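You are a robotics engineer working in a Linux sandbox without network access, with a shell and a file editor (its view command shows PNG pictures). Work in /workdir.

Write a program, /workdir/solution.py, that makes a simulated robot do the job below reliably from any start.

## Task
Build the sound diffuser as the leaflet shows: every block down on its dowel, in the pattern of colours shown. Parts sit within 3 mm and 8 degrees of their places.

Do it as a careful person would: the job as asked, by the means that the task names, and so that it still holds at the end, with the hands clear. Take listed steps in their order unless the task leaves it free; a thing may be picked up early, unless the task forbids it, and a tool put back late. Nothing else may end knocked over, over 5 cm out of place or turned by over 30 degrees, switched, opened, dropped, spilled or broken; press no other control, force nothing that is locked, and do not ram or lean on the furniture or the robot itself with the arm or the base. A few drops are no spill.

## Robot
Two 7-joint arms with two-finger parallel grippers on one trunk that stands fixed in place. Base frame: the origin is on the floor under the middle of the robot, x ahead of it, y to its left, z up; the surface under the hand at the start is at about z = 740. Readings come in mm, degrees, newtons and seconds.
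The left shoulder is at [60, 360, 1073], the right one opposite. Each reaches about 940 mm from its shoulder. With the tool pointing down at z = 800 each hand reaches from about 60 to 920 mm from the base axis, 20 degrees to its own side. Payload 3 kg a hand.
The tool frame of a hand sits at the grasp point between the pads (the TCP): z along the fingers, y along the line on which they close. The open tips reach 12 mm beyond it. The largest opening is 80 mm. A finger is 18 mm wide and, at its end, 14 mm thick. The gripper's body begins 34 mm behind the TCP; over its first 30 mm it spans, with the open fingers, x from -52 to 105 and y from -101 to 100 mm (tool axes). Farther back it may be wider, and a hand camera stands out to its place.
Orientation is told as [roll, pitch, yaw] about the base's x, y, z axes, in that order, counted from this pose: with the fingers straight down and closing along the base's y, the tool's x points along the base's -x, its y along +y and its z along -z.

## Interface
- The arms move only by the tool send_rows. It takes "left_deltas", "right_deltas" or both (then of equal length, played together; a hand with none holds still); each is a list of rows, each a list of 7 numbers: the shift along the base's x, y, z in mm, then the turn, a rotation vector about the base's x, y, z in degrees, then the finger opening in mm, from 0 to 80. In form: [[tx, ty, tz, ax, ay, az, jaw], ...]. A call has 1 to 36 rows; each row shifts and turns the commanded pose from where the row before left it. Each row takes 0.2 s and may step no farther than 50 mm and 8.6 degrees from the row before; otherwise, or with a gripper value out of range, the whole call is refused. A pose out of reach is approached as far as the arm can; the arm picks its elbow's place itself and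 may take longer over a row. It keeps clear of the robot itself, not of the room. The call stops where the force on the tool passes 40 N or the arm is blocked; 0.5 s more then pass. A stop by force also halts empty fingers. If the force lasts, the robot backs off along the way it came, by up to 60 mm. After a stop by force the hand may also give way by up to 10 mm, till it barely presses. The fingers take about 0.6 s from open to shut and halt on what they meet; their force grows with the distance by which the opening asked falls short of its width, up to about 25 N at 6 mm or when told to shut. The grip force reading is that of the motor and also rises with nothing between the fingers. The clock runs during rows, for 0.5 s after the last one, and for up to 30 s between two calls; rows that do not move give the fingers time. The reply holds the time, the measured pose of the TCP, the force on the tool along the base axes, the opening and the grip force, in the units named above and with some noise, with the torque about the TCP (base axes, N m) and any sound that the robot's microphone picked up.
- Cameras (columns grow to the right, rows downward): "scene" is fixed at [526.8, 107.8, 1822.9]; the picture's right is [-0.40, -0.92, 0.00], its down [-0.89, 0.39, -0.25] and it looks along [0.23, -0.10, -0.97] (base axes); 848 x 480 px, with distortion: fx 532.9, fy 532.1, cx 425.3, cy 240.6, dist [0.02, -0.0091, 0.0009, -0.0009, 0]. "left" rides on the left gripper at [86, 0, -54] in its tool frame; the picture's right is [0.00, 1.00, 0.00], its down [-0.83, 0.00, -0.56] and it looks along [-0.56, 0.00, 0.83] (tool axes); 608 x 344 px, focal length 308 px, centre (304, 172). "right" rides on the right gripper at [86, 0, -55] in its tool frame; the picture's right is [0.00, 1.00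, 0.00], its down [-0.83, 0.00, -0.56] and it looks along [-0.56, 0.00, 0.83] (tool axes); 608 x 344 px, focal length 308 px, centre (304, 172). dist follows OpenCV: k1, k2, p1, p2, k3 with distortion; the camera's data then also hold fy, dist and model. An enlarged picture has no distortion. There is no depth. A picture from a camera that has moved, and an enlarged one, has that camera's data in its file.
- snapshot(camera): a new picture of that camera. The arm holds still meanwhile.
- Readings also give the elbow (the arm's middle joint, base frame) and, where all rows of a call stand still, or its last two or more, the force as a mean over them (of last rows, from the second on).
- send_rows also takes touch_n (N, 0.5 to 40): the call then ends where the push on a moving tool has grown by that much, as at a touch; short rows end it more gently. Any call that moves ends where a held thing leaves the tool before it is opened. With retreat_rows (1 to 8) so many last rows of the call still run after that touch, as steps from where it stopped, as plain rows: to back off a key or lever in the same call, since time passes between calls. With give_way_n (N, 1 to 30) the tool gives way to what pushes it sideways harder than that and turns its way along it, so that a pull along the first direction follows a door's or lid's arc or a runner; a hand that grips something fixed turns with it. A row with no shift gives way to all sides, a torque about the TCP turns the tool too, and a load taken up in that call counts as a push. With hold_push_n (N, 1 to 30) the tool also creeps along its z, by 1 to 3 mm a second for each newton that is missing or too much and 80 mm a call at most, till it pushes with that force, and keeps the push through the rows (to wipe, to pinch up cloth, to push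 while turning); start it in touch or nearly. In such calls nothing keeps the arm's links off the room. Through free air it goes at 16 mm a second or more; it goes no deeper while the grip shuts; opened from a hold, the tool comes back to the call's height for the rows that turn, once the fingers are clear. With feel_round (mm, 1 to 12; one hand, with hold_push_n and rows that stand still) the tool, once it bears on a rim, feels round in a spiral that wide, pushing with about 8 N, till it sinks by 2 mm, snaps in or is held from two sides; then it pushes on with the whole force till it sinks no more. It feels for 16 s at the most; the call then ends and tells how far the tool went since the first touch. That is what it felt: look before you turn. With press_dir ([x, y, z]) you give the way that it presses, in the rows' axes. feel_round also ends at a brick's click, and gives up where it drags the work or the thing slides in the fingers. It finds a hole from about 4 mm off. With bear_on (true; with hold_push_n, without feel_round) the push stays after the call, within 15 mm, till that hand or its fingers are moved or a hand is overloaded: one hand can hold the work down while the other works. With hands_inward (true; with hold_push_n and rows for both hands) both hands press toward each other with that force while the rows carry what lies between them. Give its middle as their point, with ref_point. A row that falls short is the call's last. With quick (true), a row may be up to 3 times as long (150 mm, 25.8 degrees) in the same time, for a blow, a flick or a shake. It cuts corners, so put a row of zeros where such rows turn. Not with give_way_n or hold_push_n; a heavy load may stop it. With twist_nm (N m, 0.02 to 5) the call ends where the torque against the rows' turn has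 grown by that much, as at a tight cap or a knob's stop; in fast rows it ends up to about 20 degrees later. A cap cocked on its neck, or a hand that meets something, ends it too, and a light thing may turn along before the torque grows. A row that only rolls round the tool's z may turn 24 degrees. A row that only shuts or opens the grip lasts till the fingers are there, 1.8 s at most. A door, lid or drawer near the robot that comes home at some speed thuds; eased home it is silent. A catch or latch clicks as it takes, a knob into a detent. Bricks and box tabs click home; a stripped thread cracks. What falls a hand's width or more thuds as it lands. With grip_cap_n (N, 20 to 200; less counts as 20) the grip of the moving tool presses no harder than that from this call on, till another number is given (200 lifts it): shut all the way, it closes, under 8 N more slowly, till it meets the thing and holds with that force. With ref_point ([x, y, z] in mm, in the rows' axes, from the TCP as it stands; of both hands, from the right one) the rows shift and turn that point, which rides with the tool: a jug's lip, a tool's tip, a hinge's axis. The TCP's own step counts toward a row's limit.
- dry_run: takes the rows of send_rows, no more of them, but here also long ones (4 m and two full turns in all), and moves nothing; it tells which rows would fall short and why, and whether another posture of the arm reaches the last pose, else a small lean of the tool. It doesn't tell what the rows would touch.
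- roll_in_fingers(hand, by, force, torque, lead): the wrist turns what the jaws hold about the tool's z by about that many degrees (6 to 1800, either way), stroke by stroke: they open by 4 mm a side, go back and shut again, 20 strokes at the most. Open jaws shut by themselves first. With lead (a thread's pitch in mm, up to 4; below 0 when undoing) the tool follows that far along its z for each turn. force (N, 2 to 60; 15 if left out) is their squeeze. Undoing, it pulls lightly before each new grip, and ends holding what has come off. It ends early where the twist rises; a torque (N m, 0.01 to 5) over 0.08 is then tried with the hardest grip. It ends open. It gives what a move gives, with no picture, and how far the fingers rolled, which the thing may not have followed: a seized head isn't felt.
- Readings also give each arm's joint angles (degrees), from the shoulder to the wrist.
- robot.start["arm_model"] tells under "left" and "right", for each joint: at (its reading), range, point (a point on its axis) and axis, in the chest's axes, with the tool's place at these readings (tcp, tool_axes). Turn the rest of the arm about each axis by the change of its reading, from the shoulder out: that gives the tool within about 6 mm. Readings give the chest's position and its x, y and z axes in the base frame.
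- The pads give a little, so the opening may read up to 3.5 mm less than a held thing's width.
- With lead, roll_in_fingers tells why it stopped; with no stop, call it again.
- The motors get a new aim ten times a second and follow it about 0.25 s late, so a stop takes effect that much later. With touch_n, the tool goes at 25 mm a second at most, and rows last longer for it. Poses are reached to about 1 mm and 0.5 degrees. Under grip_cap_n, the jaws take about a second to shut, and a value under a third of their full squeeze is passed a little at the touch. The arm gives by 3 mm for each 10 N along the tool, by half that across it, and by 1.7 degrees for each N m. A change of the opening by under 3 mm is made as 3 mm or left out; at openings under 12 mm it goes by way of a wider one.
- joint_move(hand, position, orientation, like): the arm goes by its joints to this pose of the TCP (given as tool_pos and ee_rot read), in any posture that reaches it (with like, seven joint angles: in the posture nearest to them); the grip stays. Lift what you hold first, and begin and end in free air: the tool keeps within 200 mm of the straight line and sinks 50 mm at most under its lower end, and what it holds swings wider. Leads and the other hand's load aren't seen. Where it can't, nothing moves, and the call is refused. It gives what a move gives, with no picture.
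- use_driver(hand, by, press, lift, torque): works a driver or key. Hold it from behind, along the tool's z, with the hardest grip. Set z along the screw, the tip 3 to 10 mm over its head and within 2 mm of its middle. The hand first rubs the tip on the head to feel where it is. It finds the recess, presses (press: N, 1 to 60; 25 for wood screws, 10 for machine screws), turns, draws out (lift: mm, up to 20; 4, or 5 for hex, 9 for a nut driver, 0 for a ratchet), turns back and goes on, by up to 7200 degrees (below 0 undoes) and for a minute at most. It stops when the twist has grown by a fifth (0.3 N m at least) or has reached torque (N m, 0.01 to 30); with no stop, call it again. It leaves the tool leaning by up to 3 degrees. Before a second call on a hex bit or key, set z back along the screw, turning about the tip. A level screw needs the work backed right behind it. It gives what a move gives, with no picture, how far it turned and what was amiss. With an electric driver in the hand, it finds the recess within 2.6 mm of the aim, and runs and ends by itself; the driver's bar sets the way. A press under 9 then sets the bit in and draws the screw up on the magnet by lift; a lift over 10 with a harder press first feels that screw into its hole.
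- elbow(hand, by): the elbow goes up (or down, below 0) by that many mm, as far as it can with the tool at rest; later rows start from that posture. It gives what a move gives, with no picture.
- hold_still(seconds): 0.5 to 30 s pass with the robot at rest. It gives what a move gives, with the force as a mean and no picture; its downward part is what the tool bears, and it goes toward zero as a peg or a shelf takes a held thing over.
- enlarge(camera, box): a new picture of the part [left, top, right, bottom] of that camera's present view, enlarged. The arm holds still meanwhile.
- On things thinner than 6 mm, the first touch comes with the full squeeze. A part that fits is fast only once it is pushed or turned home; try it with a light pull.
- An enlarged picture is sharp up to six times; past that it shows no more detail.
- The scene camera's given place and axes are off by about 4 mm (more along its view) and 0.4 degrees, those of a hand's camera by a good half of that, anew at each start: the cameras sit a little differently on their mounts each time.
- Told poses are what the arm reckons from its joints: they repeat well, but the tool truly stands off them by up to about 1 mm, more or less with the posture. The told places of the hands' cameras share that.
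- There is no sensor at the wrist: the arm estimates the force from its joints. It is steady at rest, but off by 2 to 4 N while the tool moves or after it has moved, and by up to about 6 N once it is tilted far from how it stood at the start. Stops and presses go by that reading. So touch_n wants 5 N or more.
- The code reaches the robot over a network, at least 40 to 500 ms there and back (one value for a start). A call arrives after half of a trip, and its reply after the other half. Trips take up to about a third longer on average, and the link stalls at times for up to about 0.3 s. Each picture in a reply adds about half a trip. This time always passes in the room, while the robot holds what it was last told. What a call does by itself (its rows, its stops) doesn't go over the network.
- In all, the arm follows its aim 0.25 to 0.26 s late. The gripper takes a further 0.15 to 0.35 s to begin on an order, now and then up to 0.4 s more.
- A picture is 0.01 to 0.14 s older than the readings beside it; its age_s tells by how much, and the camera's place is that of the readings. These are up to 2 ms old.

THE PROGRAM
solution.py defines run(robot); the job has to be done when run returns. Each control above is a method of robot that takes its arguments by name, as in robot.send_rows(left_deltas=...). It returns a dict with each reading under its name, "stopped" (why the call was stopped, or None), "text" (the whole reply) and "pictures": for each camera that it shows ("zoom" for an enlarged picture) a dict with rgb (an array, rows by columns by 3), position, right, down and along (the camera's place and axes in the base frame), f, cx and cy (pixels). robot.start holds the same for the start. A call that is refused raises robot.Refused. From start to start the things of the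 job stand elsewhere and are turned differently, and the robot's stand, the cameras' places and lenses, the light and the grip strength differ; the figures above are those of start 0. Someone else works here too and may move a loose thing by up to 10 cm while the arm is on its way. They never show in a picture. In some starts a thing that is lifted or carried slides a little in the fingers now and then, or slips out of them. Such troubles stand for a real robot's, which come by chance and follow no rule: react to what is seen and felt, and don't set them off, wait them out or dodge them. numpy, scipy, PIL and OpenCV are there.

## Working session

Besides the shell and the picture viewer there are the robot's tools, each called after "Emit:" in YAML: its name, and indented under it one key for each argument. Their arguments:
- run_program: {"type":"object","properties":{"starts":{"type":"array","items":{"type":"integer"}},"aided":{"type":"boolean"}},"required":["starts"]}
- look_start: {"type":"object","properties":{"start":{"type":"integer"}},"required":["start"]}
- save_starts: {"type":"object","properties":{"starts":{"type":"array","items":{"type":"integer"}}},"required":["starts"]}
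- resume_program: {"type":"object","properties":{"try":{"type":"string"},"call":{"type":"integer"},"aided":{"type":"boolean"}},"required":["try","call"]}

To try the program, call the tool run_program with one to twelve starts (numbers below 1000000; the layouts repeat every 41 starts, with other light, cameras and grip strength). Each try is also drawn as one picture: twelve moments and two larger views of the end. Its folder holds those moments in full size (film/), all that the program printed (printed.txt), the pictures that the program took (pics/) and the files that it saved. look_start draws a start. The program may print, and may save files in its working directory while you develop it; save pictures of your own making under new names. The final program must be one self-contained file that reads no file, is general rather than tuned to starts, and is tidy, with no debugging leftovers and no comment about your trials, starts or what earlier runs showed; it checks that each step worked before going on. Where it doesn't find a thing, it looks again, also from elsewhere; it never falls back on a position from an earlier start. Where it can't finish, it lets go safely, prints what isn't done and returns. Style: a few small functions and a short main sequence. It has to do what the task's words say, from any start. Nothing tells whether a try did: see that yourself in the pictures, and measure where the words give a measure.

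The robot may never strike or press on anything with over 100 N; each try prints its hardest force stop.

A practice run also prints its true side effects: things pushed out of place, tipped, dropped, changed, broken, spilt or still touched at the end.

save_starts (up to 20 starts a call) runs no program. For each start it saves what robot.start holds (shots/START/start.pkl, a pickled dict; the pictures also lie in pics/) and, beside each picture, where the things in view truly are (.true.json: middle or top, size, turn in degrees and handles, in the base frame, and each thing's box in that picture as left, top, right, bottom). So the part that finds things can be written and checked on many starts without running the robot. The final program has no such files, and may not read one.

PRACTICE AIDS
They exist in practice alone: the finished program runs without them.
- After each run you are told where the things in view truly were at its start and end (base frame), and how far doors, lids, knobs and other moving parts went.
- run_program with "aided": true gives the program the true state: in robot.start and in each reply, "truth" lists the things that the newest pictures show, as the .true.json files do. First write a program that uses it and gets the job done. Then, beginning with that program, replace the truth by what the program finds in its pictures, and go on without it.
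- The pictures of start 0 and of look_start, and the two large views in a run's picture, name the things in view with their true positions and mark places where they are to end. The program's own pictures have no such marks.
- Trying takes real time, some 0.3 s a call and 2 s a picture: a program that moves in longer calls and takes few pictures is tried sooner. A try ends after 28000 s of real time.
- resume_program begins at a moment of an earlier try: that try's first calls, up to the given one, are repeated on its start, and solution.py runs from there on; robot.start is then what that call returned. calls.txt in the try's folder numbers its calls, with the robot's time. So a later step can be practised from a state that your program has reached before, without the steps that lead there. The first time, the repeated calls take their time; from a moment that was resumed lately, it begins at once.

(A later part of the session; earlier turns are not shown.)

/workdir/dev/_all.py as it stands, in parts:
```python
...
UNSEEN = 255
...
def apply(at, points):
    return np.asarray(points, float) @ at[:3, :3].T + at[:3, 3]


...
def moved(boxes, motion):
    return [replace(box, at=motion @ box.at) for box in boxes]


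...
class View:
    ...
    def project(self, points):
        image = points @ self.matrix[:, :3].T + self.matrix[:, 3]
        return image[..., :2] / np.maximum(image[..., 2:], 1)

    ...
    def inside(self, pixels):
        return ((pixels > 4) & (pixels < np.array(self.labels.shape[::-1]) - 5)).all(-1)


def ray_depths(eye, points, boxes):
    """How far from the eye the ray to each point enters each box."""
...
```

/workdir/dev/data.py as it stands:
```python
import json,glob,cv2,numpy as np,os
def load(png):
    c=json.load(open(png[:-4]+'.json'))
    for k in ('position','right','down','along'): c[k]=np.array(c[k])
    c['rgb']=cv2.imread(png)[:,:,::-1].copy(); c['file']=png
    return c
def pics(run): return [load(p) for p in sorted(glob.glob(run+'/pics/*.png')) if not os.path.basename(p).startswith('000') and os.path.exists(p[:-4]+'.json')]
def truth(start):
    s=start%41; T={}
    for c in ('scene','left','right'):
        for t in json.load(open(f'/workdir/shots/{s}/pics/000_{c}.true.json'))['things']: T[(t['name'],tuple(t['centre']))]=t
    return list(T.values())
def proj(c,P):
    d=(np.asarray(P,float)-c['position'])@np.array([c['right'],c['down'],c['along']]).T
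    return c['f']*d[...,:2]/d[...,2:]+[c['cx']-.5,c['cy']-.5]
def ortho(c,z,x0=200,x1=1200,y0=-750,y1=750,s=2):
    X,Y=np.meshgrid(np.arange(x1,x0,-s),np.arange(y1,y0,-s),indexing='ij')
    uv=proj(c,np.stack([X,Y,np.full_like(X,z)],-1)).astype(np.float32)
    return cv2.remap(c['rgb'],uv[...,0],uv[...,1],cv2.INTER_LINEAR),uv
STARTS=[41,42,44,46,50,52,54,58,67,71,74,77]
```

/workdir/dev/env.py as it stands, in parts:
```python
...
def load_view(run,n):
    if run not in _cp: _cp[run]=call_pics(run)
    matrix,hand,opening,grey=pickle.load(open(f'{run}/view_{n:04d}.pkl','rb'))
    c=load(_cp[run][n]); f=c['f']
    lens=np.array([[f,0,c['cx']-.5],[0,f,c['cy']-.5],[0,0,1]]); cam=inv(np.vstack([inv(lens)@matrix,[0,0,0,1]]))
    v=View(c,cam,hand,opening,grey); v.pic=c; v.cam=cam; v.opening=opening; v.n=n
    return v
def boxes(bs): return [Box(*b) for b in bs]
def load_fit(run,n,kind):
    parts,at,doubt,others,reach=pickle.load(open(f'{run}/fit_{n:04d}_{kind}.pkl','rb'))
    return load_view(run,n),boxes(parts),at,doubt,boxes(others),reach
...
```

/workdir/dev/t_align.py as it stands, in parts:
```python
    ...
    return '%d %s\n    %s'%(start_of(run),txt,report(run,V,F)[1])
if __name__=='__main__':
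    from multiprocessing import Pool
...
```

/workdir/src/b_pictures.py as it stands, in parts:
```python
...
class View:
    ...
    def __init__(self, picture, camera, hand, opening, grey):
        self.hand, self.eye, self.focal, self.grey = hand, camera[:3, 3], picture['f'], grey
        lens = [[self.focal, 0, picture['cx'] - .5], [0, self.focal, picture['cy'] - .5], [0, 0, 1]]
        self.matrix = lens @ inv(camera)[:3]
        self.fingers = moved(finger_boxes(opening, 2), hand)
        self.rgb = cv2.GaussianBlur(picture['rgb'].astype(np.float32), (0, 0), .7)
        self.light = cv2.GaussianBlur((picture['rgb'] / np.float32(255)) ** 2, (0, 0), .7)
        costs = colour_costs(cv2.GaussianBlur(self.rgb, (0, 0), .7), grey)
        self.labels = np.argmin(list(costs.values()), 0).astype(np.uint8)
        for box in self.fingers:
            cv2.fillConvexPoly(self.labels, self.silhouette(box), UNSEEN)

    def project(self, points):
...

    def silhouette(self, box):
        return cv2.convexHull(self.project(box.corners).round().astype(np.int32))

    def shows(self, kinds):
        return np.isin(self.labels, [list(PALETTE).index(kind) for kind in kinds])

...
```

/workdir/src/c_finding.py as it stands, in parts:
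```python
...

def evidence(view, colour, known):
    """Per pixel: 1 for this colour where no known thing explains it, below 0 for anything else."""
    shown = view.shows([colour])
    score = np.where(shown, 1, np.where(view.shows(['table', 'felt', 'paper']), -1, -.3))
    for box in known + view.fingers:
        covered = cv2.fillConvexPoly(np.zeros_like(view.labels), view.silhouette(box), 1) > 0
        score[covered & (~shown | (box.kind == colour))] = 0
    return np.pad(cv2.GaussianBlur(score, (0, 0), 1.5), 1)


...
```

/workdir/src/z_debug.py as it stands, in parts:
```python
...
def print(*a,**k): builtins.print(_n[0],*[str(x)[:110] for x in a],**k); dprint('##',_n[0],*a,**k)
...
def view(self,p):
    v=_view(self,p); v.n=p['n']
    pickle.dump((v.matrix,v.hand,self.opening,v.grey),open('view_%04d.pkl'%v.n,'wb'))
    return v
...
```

Emit:
run_program:
  starts: [5,7]

```text
start 5: the program ran to its end; ended at 1785 s after 778 calls; force stops 1, the hardest at 40 N; side effects: none; picture: runs/016_start5/film.png
truly, at the start (base frame, mm): diffuser frame middle [673.0, -53.0, 755.0], turned -158.0 degrees; cream block middle [392.0, 193.0, 755.0], turned 49.0 degrees; orange block middle [595.0, -427.0, 775.0], turned -169.0 degrees; cream block middle [482.0, 133.0, 755.0], turned -66.0 degrees; blue block middle [758.0, 389.0, 788.0], turned -81.0 degrees; brown block middle [772.0, 122.0, 792.0], turned -18.0 degrees; orange block middle [672.0, -285.0, 775.0], turned -94.0 degrees; orange block middle [632.0, 326.0, 775.0], turned -140.0 degrees; brown block middle [769.0, -370.0, 800.0], turned -89.0 degrees; blue block middle [770.0, -286.0, 788.0], turned -91.0 degrees; cream block middle [463.0, -233.0, 755.0], turned 162.0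 degrees; orange block middle [660.0, 389.0, 775.0], turned -98.0 degrees; blue block middle [655.0, -455.0, 788.0], turned -96.0 degrees; blue block middle [658.0, 242.0, 788.0], turned 125.0 degrees; cream block middle [414.0, 298.0, 755.0], turned 171.0 degrees; brown block middle [748.0, -435.0, 800.0], turned -136.0 degrees
truly, at the end (base frame, mm): diffuser frame middle [629.0, -30.0, 755.0], turned -158.0 degrees; cream block middle [651.0, 22.0, 778.0], turned 24.0 degrees; orange block middle [595.0, -427.0, 775.0], turned -169.0 degrees; cream block middle [605.0, -27.0, 770.0], turned 112.0 degrees; blue block middle [758.0, 389.0, 788.0], turned -81.0 degrees; brown block middle [772.0, 122.0, 792.0], turned -18.0 degrees; orange block middle [672.0, -285.0, 775.0], turned -94.0 degrees; orange block middle [632.0, 326.0, 775.0], turned -140.0 degrees; brown block middle [769.0, -370.0, 800.0], turned -89.0 degrees; blue block middle [770.0, -286.0, 788.0], turned -91.0 degrees; cream block middle [587.0, 26.0, 782.0], turned -68.0 degrees; orange block middle [660.0, 389.0, 775.0], turned -98.0 degrees; blue block middle [655.0, -455.0, 788.0], turned -96.0 degrees; blue block middle [658.0, 242.0, 788.0], turned 125.0 degrees; cream block middle [414.0, 298.0, 755.0], turned 173.0 degrees; brown block middle [748.0, -435.0, 800.0], turned -136.0 degrees
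60 Setback: a cream block slipped out.
128 Setback: the left arm fell short.
193 Setback: the left arm fell short.
248 Setback: the left arm stopped in row 25 (left hand): the arm was blocked (forearm on something outside); the c
255 Setback: the left arm stopped in row 24 (left hand): the arm was blocked (forearm on something outside); the c
363 Setback: the left arm stopped in row 6 (left hand): the force on the tool passed its limit at 40 N (the readin
454 Setback: the left arm fell short.
545 Setback: the left arm fell short.
629 Setback: a cream block slipped out.
700 Setback: no cream block is in sight.
776 Setback: no cream block is in sight.
778 Not done. Cells (row, column) without their block: [(0, 0), (0, 1), (0, 2), (0, 3), (0, 4), (1, 0), (1, 1), (1, 2), (1, 4), (1, 5), (2, 0), (2, 1), (2, 2), (2, 3
778 wall 102 cpu 318

start 7: the program crashed; ended at 333 s after 127 calls; force stops 0; side effects: diffuser block is still touched; picture: runs/016_start7/film.png
truly, at the start (base frame, mm): diffuser frame middle [723.0, 16.0, 755.0], turned -1.0 degrees; cream block middle [630.0, 266.0, 763.0], turned 100.0 degrees; orange block middle [646.0, -411.0, 775.0], turned 178.0 degrees; cream block middle [536.0, 317.0, 755.0], turned -162.0 degrees; blue block middle [858.0, 419.0, 788.0], turned -81.0 degrees; brown block middle [858.0, 335.0, 800.0], turned -94.0 degrees; orange block middle [763.0, -211.0, 775.0], turned 19.0 degrees; orange block middle [783.0, 334.0, 775.0], turned 172.0 degrees; brown block middle [873.0, -312.0, 800.0], turned 64.0 degrees; blue block middle [858.0, -231.0, 788.0], turned -90.0 degrees; cream block middle [673.0, -206.0, 763.0], turned -106.0 degrees; orange block middle [760.0, 419.0, 775.0], turned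 -98.0 degrees; blue block middle [723.0, -400.0, 788.0], turned 158.0 degrees; blue block middle [720.0, 242.0, 788.0], turned -4.0 degrees; cream block middle [662.0, 335.0, 763.0], turned -97.0 degrees; brown block middle [822.0, -392.0, 800.0], turned 168.0 degrees
truly, at the end (base frame, mm): diffuser frame middle [611.0, 20.0, 755.0], turned -2.0 degrees; cream block middle [630.0, 266.0, 763.0], turned 100.0 degrees; orange block middle [646.0, -411.0, 775.0], turned 178.0 degrees; cream block middle [550.0, 52.0, 770.0], turned 178.0 degrees; blue block middle [858.0, 419.0, 788.0], turned -81.0 degrees; brown block middle [858.0, 335.0, 800.0], turned -94.0 degrees; orange block middle [763.0, -211.0, 775.0], turned 19.0 degrees; orange block middle [783.0, 334.0, 775.0], turned 172.0 degrees; brown block middle [873.0, -312.0, 800.0], turned 64.0 degrees; blue block middle [858.0, -231.0, 788.0], turned -90.0 degrees; cream block middle [673.0, -206.0, 763.0], turned -106.0 degrees; orange block middle [760.0, 419.0, 775.0], turned -98.0 degrees; blue block middle [723.0, -400.0, 788.0], turned 158.0 degrees; blue block middle [720.0, 242.0, 788.0], turned -4.0 degrees; cream block middle [662.0, 335.0, 763.0], turned -97.0 degrees; brown block middle [822.0, -392.0, 800.0], turned 168.0 degrees
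30 Setback: the frame is not where it was.
85 Setback: a cream block slipped out.
126 Setback: row 1 steps farther than a row can; nothing moved.
Traceback (most recent call last):
  File "solution.py", line 1402, in run
    _run(Counter(robot)); t=_T[0]; print('wall %.0f'%_E[0],'cpu %.0f'%_time.process_time())
    ~~~~^^^^^^^^^^^^^^^^
  File "solution.py", line 1291, in run
    back_off(arm)
    ~~~~~~~~^^^^^
  File "solution.py", line 1244, in back_off
    arm.move(at_height(arm.at, TABLE + 15), step=5, touch_n=9)
    ~~~~~~~~^^^^^^^^^^^^^^^^^^^^^^^^^^^^^^^^^^^^^^^^^^^^^^^^^^
  File "solution.py", line 1336, in move
    r=_move(self,*t,**k); d=self.reading; s=self.side
  File "solution.py", line 728, in move
    self.reading = self.robot.send_rows(**{self.side + '_deltas': rows[first:first + 36]}, **options)
                   ~~~~~~~~~~~~~~~~~~~~^^^^^^^^^^^^^^^^^^^^^^^^^^^^^^^^^^^^^^^^^^^^^^^^^^^^^^^^^^^^^^
  File "solution.py", line 1398, in f
    _n[0]+=1; return getattr(s.r,k)(**kw)
                     ~~~~~~~~~~~~~~^^^^^^
Refused: row 1 steps farther than a row can; nothing moved
```

```bash
cd /workdir; cat > dev/brief.sh <<'E'
#!/bin/bash
# brief.sh run : the log without routine lines
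grep -v "^   fit\|^SEATED\|^SETTLE [0-9]* [12] True\|^$\|^br \|^bl \|^or \|^cr \|^MOUNT\|^AIM\|^PULL.*\[0 0 0\]" $1/log.txt | awk '/^  mv/ && !/left the tool|reach|thud|blocked|limit/ {next} {print}' | sed 's/ wall [0-9]*//; s/(array//; s/  */ /g; s/\.[ ,]/ /g; s/stopped in row [0-9]* ([a-z]* hand): //' | cut -c1-${2:-200}
E
chmod +x dev/brief.sh; dev/brief.sh runs/016_start5 | head -48; echo; dev/brief.sh runs/016_start7
```

```text
FRAME [ 668.67 -40.52 -157.79] 0.69
FRAME [ 668.78 -40.74 -157.75] 0.86
FRAME [ 668.69 -40.73 -157.72] 0.90
SURVEY 26 18 0
PULL [ 668.69 -40.73 740 0 0 -157.72] [-45 24 0] []
PLAN 36 right cream [ 398 -368 755.] -> (0, 5) [544 -96 770.] lean 0>0 grip [0 9.] 0>0 score 10.4
PLAN 51 left cream [392 195 755.] -> (2, 2) [628 27 770.] lean 0>0 grip [0 9.] 0>0 score 10.2
## 60 Setback: a cream block slipped out.
FRAME [ 624.05 -17.43 -157.76] 0.90
STRAY 89 cream [711 57 752.] 4 cr 0.10 [701 -3]; None 1s
STRAY 101 cream [639 48 761.] 6 cr 0.07 [651 16]; None 1s
STRAY 113 cream [567 12 752.] 6 cr 0.04 [578 -14]; None 1s
SURVEY 113 16 1
PLAN 113 left cream [414 299 755.] -> (2, 2) [628 28 770.] lean 0>0 grip [0 9.] 0>0 score 10.2
## 128 Setback: the left arm fell short.
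FRAME [ 623.91 -17.51 -157.81] 0.89
STRAY 158 cream [405 300 752.] 5 cr 0.32 [415 298]; None 2s
STRAY 166 cream [711 57 752.] 4 cr 0.09 [701 -4]; None 1s
STRAY 166 cream [891 138 779.] 8 cr 0.34 [895 124]; None 1s
STRAY 178 cream [504 -15 752.] 6 cr 0.13 [522 -24]; None 1s
SURVEY 178 15 1
PLAN 178 left cream [482 135 755.] -> (2, 2) [627 28 770.] lean 0>0 grip [0 9.] 0>0 score 13.5
## 193 Setback: the left arm fell short.
FRAME [ 623.95 -17.25 -157.74] 0.90
STRAY 225 cream [477 138 752.] 6 cr 0.43 [480 135]; None 2s
STRAY 237 cream [504 -15 752.] 6 cr 0.15 [520 -26]; None 2s
STRAY 247 cream [666 57 752.] 5 cr 0.08 [656 11]; None 2s
 mv 248 l t597 [ 543.4 244.6 905.1 -0 3.2 -133.4] err [ 29.4 -55.4 0.1] F [0.5, 2.1, -0.4] w 79.5 the arm was blocked (forearm on somethi ['the left forearm leant on something, up to 33 N', 'stops so 
## 248 Setback: the left arm the arm was blocked (forearm on something outside); the commanded pose is now the measured one.
 mv 255 l t612 [ 710.5 269.2 1130.3 -0.6 33.6 -178.5] err [ 0.5 -0.2 0.3] F [0.9, 0.2, -1.8] w 79.5 the arm was blocked (forearm on somethi ['the left forearm leant on something, up to 25 N', 'stops s
## 255 Setback: the left arm the arm was blocked (forearm on something outside); the commanded pose is now the measured one.
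FRAME [ 624.3 -17.47 -158.02] 0.90
STRAY 287 cream [477 138 761.] 6 cr 0.80 [480 136]; ([ 480  136  755  -1  1  -155.]), 'lean 1', 'hole 0.00 -0.92') 2s
STRAY 299 cream [504 -15 752.] 6 cr 0.14 [522 -27]; None 2s
STRAY 311 cream [630 39 752.] 6 cr 0.05 [644 13]; None 3s
STRAY 319 cream [711 57 752.] 4 cr 0.06 [704 1]; None 2s
STRAY 332 cream [603 -78 752.] 6 cr 0.08 [599 -45]; None 2s
SURVEY 332 15 1
PLAN 332 right cream [480 136 755.] -> (1, 3) [605 -25 770.] lean 0>0 grip [0 9.] 0>0 score 23.2
PLAN 347 left cream [ 463 -233 755.] -> (2, 2) [628 26 770.] lean 0>0 grip [0 9.] 0>0 score 9.8
 mv 357 l t837 [626.7 27.4 825.7 -0.1 0.6 -68.1] err [-0.9 -1 9.7] F [0.3, 2.4, 1.2] w 39.6 the force on the tool passed its limit a ['stops so far: 3, the hardest at 40 N']
## 363 Setback: the left arm the force on the tool passed its limit at 40 N (the readings are from after the stop); the commanded pose is now the measured one.
FRAME [ 623.85 -17.78 -157.87] 0.86
STRAY 394 cream [ 459 -231 752.] 6 cr 0.73 [ 464 -234]; ([ 464  -234  754  1  -0  -19.]), 'lean 1', 'hole 0.00 -0.70') 2s
STRAY 406 cream [585 -87 752.] 6 cr 0.09 [542 -33]; None 2s
STRAY 418 cream [513 -42 752.] 6 cr 0.19 [530 -22]; None 3s
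STRAY 431 cream [567 12 752.] 6 cr 0.07 [533 -26]; None 1s
STRAY 439 cream [711 57 752.] 4 cr 0.08 [713 2]; None 1s

FRAME [722.9 5.21 -0.86] 0.71
FRAME [722.87 4.75 -0.87] 0.96
FRAME [722.87 4.73 -0.86] 0.96
SURVEY 26 18 0
PULL [722.87 4.73 740 0 0 -0.86] [-120 0 0] []
## 30 Setback: the frame is not where it was.
FRAME [744.92 69.05 -2.02] 0.97
SURVEY 50 18 0
PULL [744.92 69.05 740 0 0 -2.02] [-135 -60 0] []
PLAN 61 left cream [536 318 755.] -> (0, 1) [550 52 770.] lean 0>0 grip [0 9.] 0>0 score 10.3
PLAN 76 right cream [ 470 -327 755.] -> (2, 0) [506 -29 770.] lean 0>0 grip [0 9.] 0>0 score 10.2
 mv 84 r t236 [506.7 -28.1 909.3 0.3 0.1 87.7] err [0.7 0.7 0.4] F [0.7, -0.5, 0.1] w 0.0 ['heard: thud']
## 85 Setback: a cream block slipped out.
FRAME [610.27 8.8 -2.03] 0.91
STRAY 118 cream [504 -33 752.] 6 cr 0.38 [517 -8]; ([517  -8  783  -78  26  -9.]), 'lean 79', 'hole 0.04 0.00') 2s
SURVEY 118 17 1
PLAN 118 left cream [517 -8 783.] -> None [480 318 755.] lean 79>0 grip [18 9.] 35>54 score -4.0
Traceback (most recent call last):
 File "solution.py", line 1389, in build
 try: return _build(arms,table)
 ~~~~~~^^^^^^^^^^^^
 File "solution.py", line 1278, in build
 set_next_block(table, arms)
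 ~~~~~~~~~~~~~~^^^^^^^^^^^^^
 File "solution.py", line 1255, in set_next_block
 carry_out(table, arms, plan)
 ~~~~~~~~~^^^^^^^^^^^^^^^^^^^
 File "solution.py", line 1361, in carry_out
 _carry(table,arms,p)
 ~~~~~~^^^^^^^^^^^^^^
 File "solution.py", line 1199, in carry_out
 put_down(table, plan.arm, plan.target)
 ~~~~~~~~^^^^^^^^^^^^^^^^^^^^^^^^^^^^^^
 File "solution.py", line 1184, in put_down
 travel(arm, table, target @ inv(arm.held.at))
 ~~~~~~^^^^^^^^^^^^^^^^^^^^^^^^^^^^^^^^^^^^^^^
 File "solution.py", line 980, in travel
 arm.go(ends[0], *back, ends[1], step=30 if held else 45, slack=80)
 ~~~~~~^^^^^^^^^^^^^^^^^^^^^^^^^^^^^^^^^^^^^^^^^^^^^^^^^^^^^^^^^^^^
 File "solution.py", line 734, in go
 stop = self.move(*targets, **options)
 File "solution.py", line 1336, in move
 r=_move(self,*t,**k); d=self.reading; s=self.side
 File "solution.py", line 728, in move
 self.reading = self.robot.send_rows(**{self.side + '_deltas': rows[first:first + 36]}, **options)
 ~~~~~~~~~~~~~~~~~~~~^^^^^^^^^^^^^^^^^^^^^^^^^^^^^^^^^^^^^^^^^^^^^^^^^^^^^^^^^^^^^^
 File "solution.py", line 1398, in f
 _n[0]+=1; return getattr(s.r,k)(**kw)
 ~~~~~~~~~~~~~~^^^^^^
Refused: row 1 steps farther than a row can; nothing moved
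## 126 Setback: row 1 steps farther than a row can; nothing moved.
```

```bash
cd /workdir && python3 - <<'E'
exec(open('/workdir/dev/env.py').read())
ims=[]
for run,n in (('runs/016_start5',101),('runs/016_start7',118)):
    ns,colour,spot,known=pickle.load(open(f'{run}/stray_{n:04d}.pkl','rb')); print(ns)
    ims.append(np.vstack([load_view(run,k).pic['rgb'][:,:,::-1] for k in ns[:6:2]]))
cv2.imwrite('view/a.png',np.hstack(ims))
E
grep "^  mv" runs/016_start5/log.txt | awk '$2>118 && $2<129' | cut -c1-200
```

```text
[91, 93, 95, 97, 99, 101]
[108, 110, 112, 114, 116, 118]
  mv 122 l t301 [630.7  24.4 819.1   1.2   0.5 -68. ] err [ 3.6 -2.9 16.8] F [-1.6, 1.5, 28.8] w 39.6  
  mv 123 l t305 [409.9 302.3 892.6  -0.9   2.1 -97.3] err [ -4.1   3.2 -16.5] F [2.2, 1.1, -1.5] w 39.6  
  mv 125 l t312 [414.2 298.9 773.4  -0.4   0.5 -97.3] err [0.2 0.4 0. ] F [1.5, 1.5, -1.1] w 39.6  
  mv 126 l t314 [413.8 297.8 759.4  -0.6   0.2 -97.3] err [-0.2 -0.7  4. ] F [0.1, 1.3, 0.1] w 39.6 stopped in row 9 (left hand): the force on the tool changed by as much 
```

View /workdir/view/a.png

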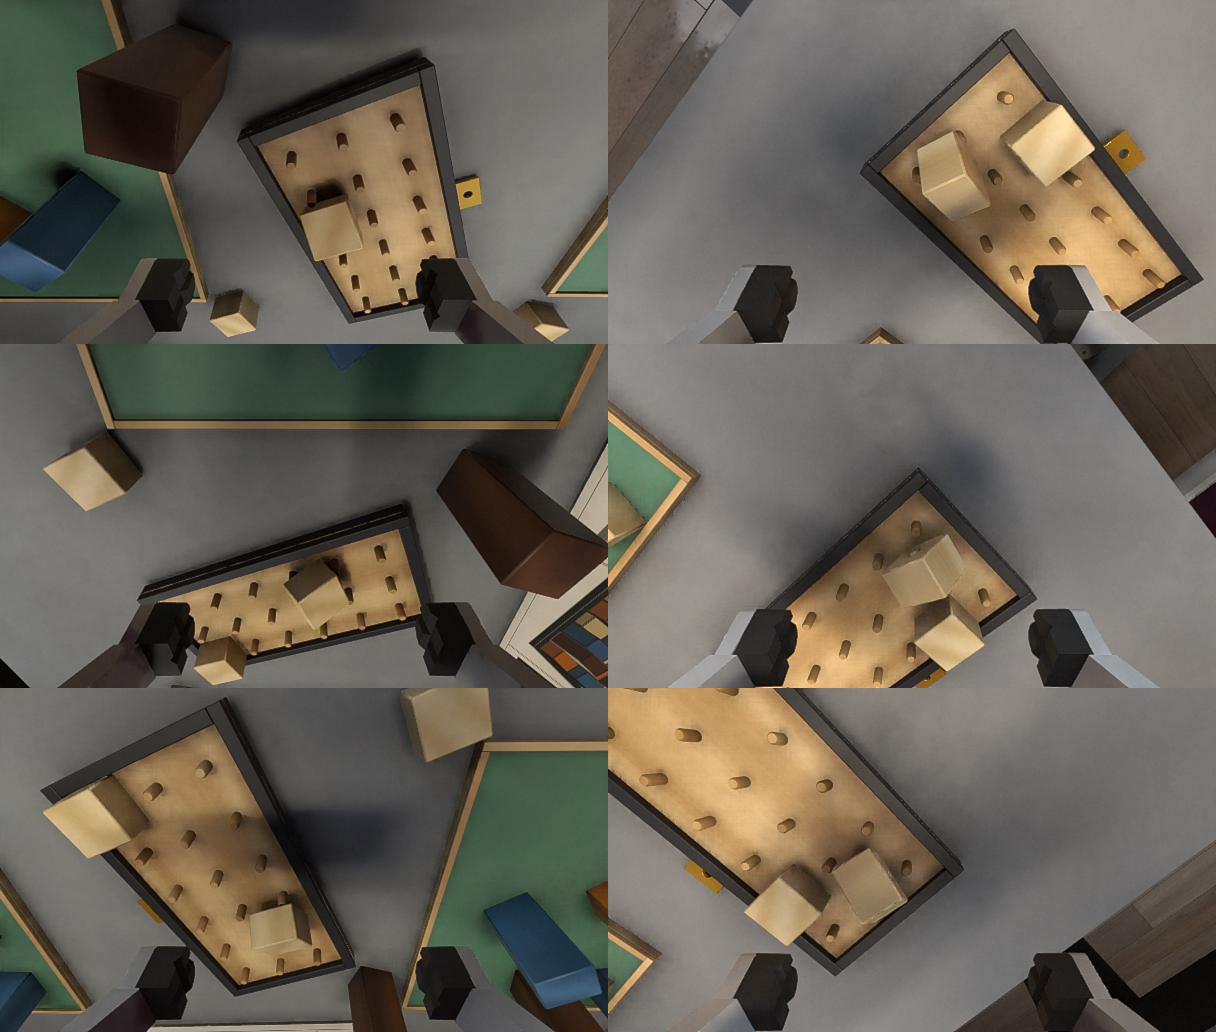

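```bash
cd /workdir && cat > dev/t_tone.py <<'E'
exec(open('/workdir/dev/env.py').read())
import matplotlib; matplotlib.use('Agg'); import matplotlib.pyplot as plt
runs=sorted(glob.glob('runs/01[456]*')); fig,ax=plt.subplots(3,4,figsize=(12,9)); ax=ax.ravel(); k=0
def px(v,b,others):
    pts=apply(b.at,np.random.default_rng(0).uniform(-.8,.8,(300,3))*b.half)
    free=ray_depths(v.eye,pts,[b,*others,*v.fingers]).argmin(1)==0
    u=v.project(pts[free]); u=u[v.inside(u)].round().astype(int)
    log=np.log((cv2.GaussianBlur(v.rgb,(0,0),.7)[u[:,1],u[:,0]]+3)/v.grey); return np.c_[-np.diff(log),log.max(1)]
for run in runs[:1]+runs[2:4]+runs[5:]:
    D={'left':[[],[]],'right':[[],[]]}
    for f in sorted(glob.glob(run+'/fit_*_floor.pkl'))[2:18]:
        v,parts,at,doubt,others,reach=load_fit(run,int(f.split('_')[-2]),'floor'); P=moved(parts,at); side='left' if 'left' in v.pic['file'] else 'right'
        big=[replace(b,half=b.half+2) for b in P[1:]+others]
        D[side][0].append(px(v,P[0],big))
        for b in P+others:
            if b.kind=='cream': D[side][1].append(px(v,b,[o for o in P+others if o is not b]))
    for side in D:
        if D[side][0] and k<12:
            a,b=map(np.vstack,D[side]); print(run[-10:],side,'floor',np.median(a,0),'cream',np.median(b,0))
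            ax[k].plot(*a[:1500,:2].T,'r,'); ax[k].plot(*b[::max(1,len(b)//1500),:2].T,'b,'); ax[k].set_xlim(-.05,.4); ax[k].set_ylim(0,.8); ax[k].grid(); k+=1
plt.tight_layout(); plt.savefig('view/a.png',dpi=80)
E
python3 dev/t_tone.py
```

```text
Traceback (most recent call last):
  File "/workdir/dev/t_tone.py", line 2, in <module>
    import matplotlib; matplotlib.use('Agg'); import matplotlib.pyplot as plt
    ^^^^^^^^^^^^^^^^^
ModuleNotFoundError: No module named 'matplotlib'
```

```bash
cd /workdir && python3 - <<'E'
s=open('dev/t_tone.py').read()
s=s.replace("import matplotlib; matplotlib.use('Agg'); import matplotlib.pyplot as plt\n","").replace("fig,ax=plt.subplots(3,4,figsize=(12,9)); ax=ax.ravel(); ","IM=np.full((750,1200,3),255,np.uint8); ")
s=s.replace("ax[k].plot(*a[:1500,:2].T,'r,'); ax[k].plot(*b[::max(1,len(b)//1500),:2].T,'b,'); ax[k].set_xlim(-.05,.4); ax[k].set_ylim(0,.8); ax[k].grid(); k+=1","""t=IM[k//4*250:k//4*250+250,k%4*300:k%4*300+300]; k+=1; t[::50]=200; t[:,::100]=200; t[0]=0; t[:,0]=0
            for d,c in ((a,(0,0,255)),(b,(255,0,0))):
                d=d[::max(1,len(d)//1500)]; t[(249-(d[:,1]-.1)*500).clip(0,249).astype(int),(d[:,0]*1000).clip(0,299).astype(int)]=c""")
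s=s.replace("plt.tight_layout(); plt.savefig('view/a.png',dpi=80)","cv2.imwrite('view/a.png',IM)")
open('dev/t_tone.py','w').write(s)
E
python3 dev/t_tone.py
```

```text
014_start2 left floor [0.19 0.32 0.02] cream [ 0.15  0.27 -0.55]
014_start2 right floor [0.22 0.35 0.07] cream [ 0.16  0.31 -0.08]
015_start3 left floor [0.17 0.3  0.18] cream [0.11 0.27 0.1 ]
015_start3 right floor [0.2  0.36 0.1 ] cream [0.15 0.3  0.11]
015_start4 left floor [0.2  0.32 0.06] cream [0.14 0.28 0.19]
015_start4 right floor [0.24 0.38 0.24] cream [0.17 0.31 0.03]
015_start6 left floor [0.2  0.31 0.01] cream [ 0.15  0.27 -0.31]
015_start6 right floor [0.21 0.32 0.01] cream [0.16 0.3  0.23]
016_start5 left floor [0.19 0.33 0.22] cream [ 0.17  0.3  -0.14]
016_start5 right floor [0.23 0.37 0.09] cream [ 0.15  0.27 -0.22]
016_start7 left floor [0.19 0.34 0.24] cream [ 0.14  0.27 -0.62]
```

View /workdir/view/a.png

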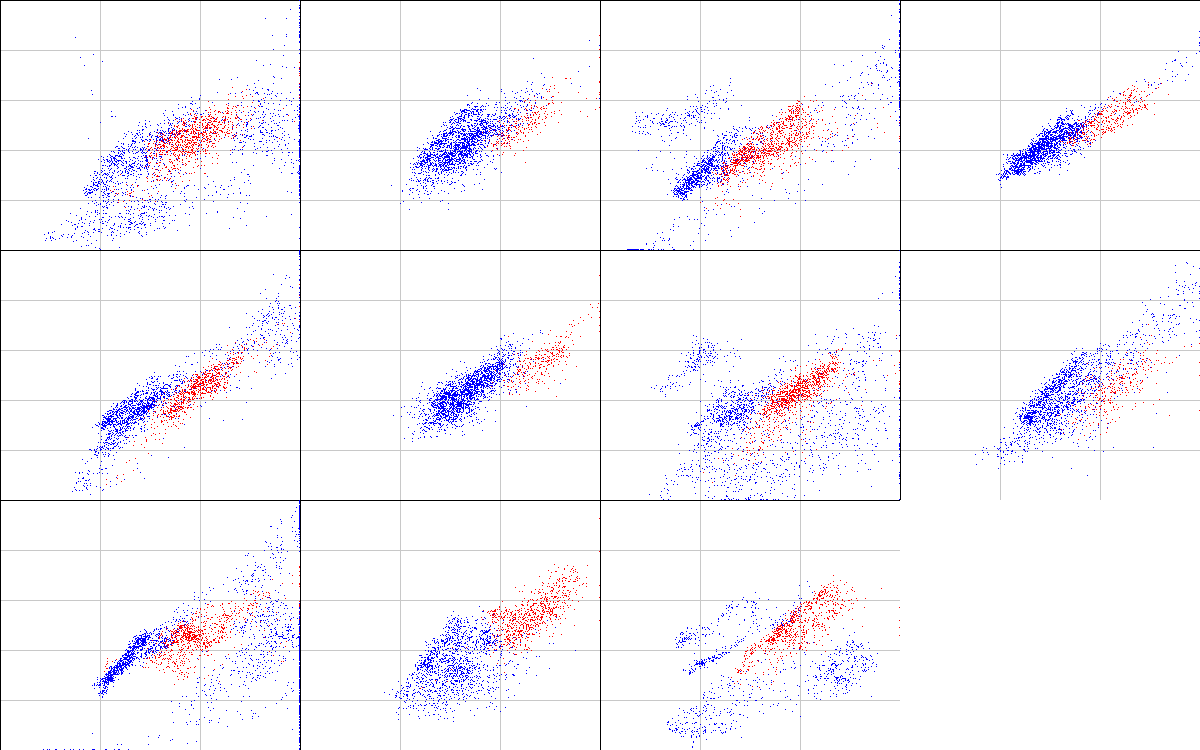

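```bash
cd /workdir && python3 - <<'E'
def sub(f,a,b):
    s=open(f).read(); assert s.count(a)==1,(f,a,s.count(a)); open(f,'w').write(s.replace(a,b))
sub('src/b_pictures.py','''        for box in self.fingers:
            cv2.fillConvexPoly(self.labels, self.silhouette(box), UNSEEN)
''','''        self.labels[self.covered(self.fingers)] = UNSEEN
''')
sub('src/b_pictures.py','''    def silhouette(self, box):
        return cv2.convexHull(self.project(box.corners).round().astype(np.int32))
''','''    def covered(self, boxes):
        mask = np.zeros_like(self.labels)
        for box in boxes:
            cv2.fillConvexPoly(mask, cv2.convexHull(self.project(box.corners).round().astype(np.int32)), 1)
        return mask > 0
''')
sub('src/c_finding.py','''    for box in known + view.fingers:
        covered = cv2.fillConvexPoly(np.zeros_like(view.labels), view.silhouette(box), 1) > 0
        score[covered & (~shown | (box.kind == colour))] = 0
''','''    score[view.covered(known + view.fingers) & ~shown] = 0
    score[view.covered(box for box in known if box.kind == colour)] = 0
''')
sub('src/c_finding.py','''def evidence(''','''def plywood(view, known):
    """The pixels named cream that show the frame's floor, which is a shade redder than the blocks."""
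    floor = view.covered(box for box in known if box.kind == 'floor') & view.shows(['cream'])
    floor &= ~view.covered(box for box in known if box.kind == 'cream')
    redness = cv2.GaussianBlur(np.log((view.rgb[..., 0] + 3) / (view.rgb[..., 1] + 3)), (0, 0), 1.5)
    return floor & (redness > np.median(redness[floor]) - .03) if floor.any() else floor


def evidence(''')
E
cat > dev/t_ply.py <<'E'
exec(open('/workdir/dev/env.py').read())
ims=[]
for run,n in (('runs/016_start5',101),('runs/016_start7',118),('runs/016_start5',700)):
    f=[f for f in sorted(glob.glob(run+'/stray_*')) if int(f[-8:-4])<=n][-1]
    ns,colour,spot,known=pickle.load(open(f,'rb')); known=boxes(known); col=[]
    for k in ns[:6]:
        v=load_view(run,k); im=v.pic['rgb'][:,:,::-1].copy(); im[plywood(v,known)]=(90,160,90); col.append(cv2.resize(im,(400,226)))
    ims.append(np.vstack(col[:4]))
cv2.imwrite('view/a.png',np.hstack(ims))
E
python3 dev/t_ply.py; dev/brief.sh runs/016_start5 | sed -n 49,100p | grep -v "^FRAME" | cut -c1-130
```

```text
SURVEY 439 14 2
PLAN 439 left cream [ 464 -234 755.] -> (2, 2) [627 28 770.] lean 0>0 grip [0 9.] 0>0 score 9.8
## 454 Setback: the left arm fell short.
STRAY 485 cream [ 459 -231 752.] 6 cr 0.72 [ 464 -234]; ([ 464  -234  754  0  -1  -18.]), 'lean 1', 'hole 0.00 -0.70') 2s
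STRAY 497 cream [585 -87 752.] 6 cr 0.11 [541 -31]; None 2s
STRAY 510 cream [504 -24 752.] 6 cr 0.13 [522 -29]; None 2s
STRAY 518 cream [711 57 752.] 4 cr 0.14 [703 -2]; None 1s
STRAY 530 cream [567 12 752.] 6 cr 0.07 [535 -26]; None 2s
SURVEY 530 14 2
PLAN 530 left cream [ 464 -234 755.] -> (2, 2) [627 28 770.] lean 0>0 grip [0 9.] 0>0 score 12.3
## 545 Setback: the left arm fell short.
STRAY 576 cream [ 459 -231 752.] 6 cr 0.72 [ 466 -236]; ([ 466  -236  754  -1  0  161.]), 'lean 1', 'hole 0.00 -0.75') 2s
STRAY 588 cream [585 -87 752.] 6 cr 0.12 [538 -32]; None 2s
STRAY 600 cream [513 -42 752.] 6 cr 0.17 [532 -22]; None 2s
STRAY 609 cream [711 57 752.] 4 cr 0.05 [688 -10]; None 1s
STRAY 621 cream [567 12 752.] 6 cr 0.10 [535 -26]; None 2s
SURVEY 621 14 2
PLAN 621 left cream [ 466 -236 755.] -> (2, 2) [627 28 770.] lean 0>0 grip [0 9.] 0>0 score 15.8
 mv 628 l t1456 [627.5 29.2 908.6 -0.2 -0.4 -67.9] err [ 0.4 0.6 -0.2] F [2.8, 0.5, -0.3] w 0.0 ['heard: thud', 'stops so far: 3, 
## 629 Setback: a cream block slipped out.
STRAY 662 cream [576 30 779.] 6 cr 0.09 [536 -14]; None 2s
STRAY 670 cream [711 57 752.] 4 cr 0.09 [700 -3]; None 1s
STRAY 683 cream [639 -60 752.] 6 cr 0.18 [672 -23]; None 1s
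STRAY 694 cream [648 21 797.] 5 cr 0.04 [674 -10]; None 1s
STRAY 700 cream [720 -24 770.] 11 cr 0.15 [669 -26]; None 2s
SURVEY 700 13 2
## 700 Setback: no cream block is in sight.
STRAY 732 cream [576 30 779.] 6 cr 0.04 [546 -14]; None 2s
STRAY 740 cream [711 57 752.] 4 cr 0.10 [701 -3]; None 2s
STRAY 753 cream [639 -60 752.] 6 cr 0.18 [682 -25]; None 2s
STRAY 764 cream [648 21 797.] 5 cr 0.04 [682 -8]; None 1s
STRAY 776 cream [504 -15 752.] 6 cr 0.10 [524 -28]; None 2s
SURVEY 776 13 2
## 776 Setback: no cream block is in sight.
## 778 Not done Cells (row, column) without their block: [(0, 0), (0, 1), (0, 2), (0, 3), (0, 4), (1, 0), (1, 1), (1, 2), (1, 4), 
## 778 cpu 318
```

View /workdir/view/a.png

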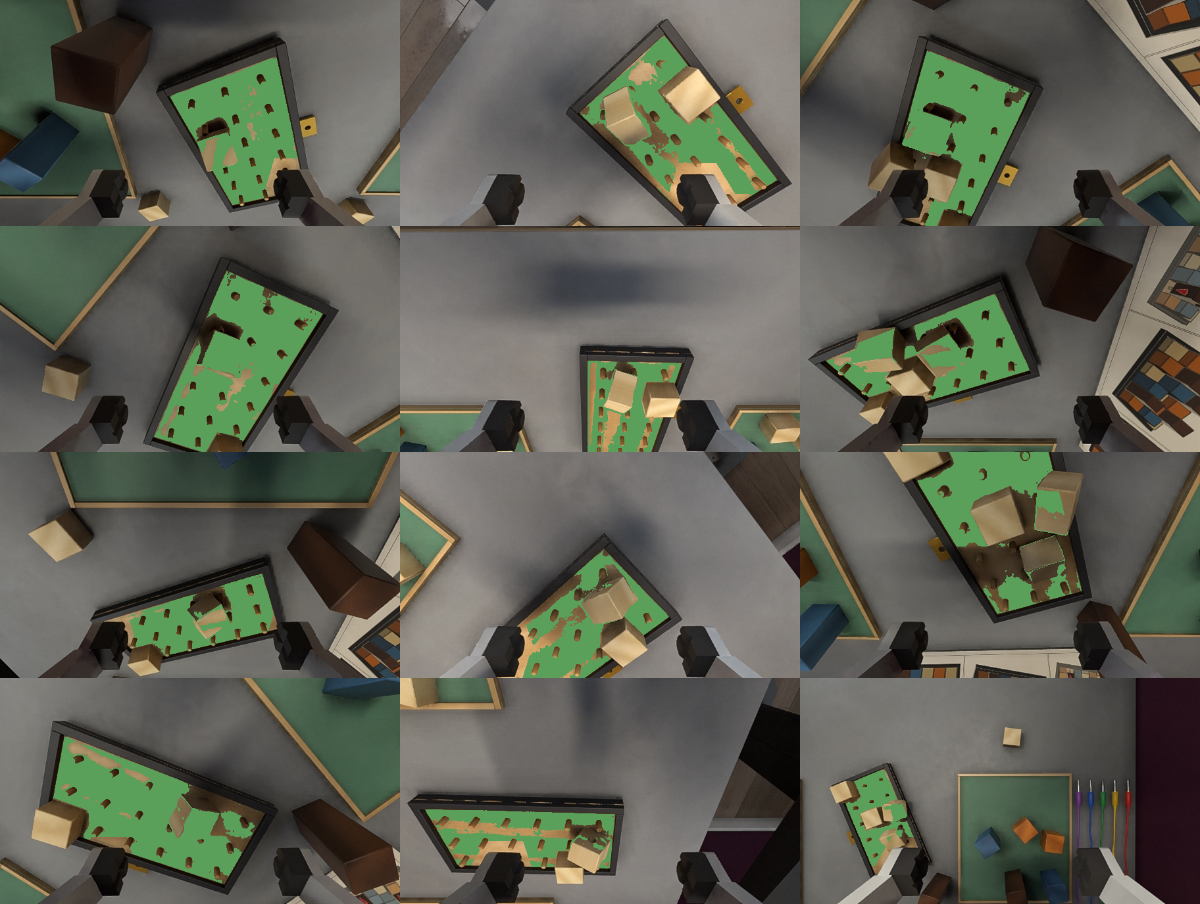

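```bash
cd /workdir && cat > dev/t_edge.py <<'E'
exec(open('/workdir/dev/env.py').read())
def edge_field(view, known, K=.15):
    level = cv2.blur(view.light, (9, 9)) + .03
    slope = (cv2.Sobel(view.light, -1, 1, 0) + 1j * cv2.Sobel(view.light, -1, 0, 1)) / level
    field = (slope ** 2).sum(2) / ((abs(slope) ** 2).sum(2) + K)
    field[view.covered([replace(box, half=box.half + 1.5) for box in known if box.kind not in ('floor','leaflet')] + view.fingers)] = 0
    return field
if __name__=='__main__':
  ims=[]
  for run,n,sel in (('runs/016_start5',101,slice(0,4)),('runs/016_start7',118,slice(0,4)),('runs/016_start5',700,slice(4,8))):
    f=[f for f in sorted(glob.glob(run+'/stray_*')) if int(f[-8:-4])<=n][-1]
    ns,colour,spot,known=pickle.load(open(f,'rb')); known=boxes(known); col=[]
    for k in ns[sel]:
        v=load_view(run,k); F=edge_field(v,known)
        im=cv2.cvtColor(np.dstack([np.angle(F)%(2*np.pi)*180/2/np.pi,np.full(F.shape,200),abs(F)*255]).astype(np.uint8),cv2.COLOR_HSV2BGR)
        c=v.project([b for b in known if b.kind=='floor'][0].centre); x=int(np.clip(c[0]-200,0,208)); y=int(np.clip(c[1]-130,0,84))
        col.append(im[y:y+260,x:x+400])
    ims.append(np.vstack(col[:4]))
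  cv2.imwrite('view/a.png',np.hstack(ims))
E
python3 dev/t_edge.py
```

```text
(no output)
```

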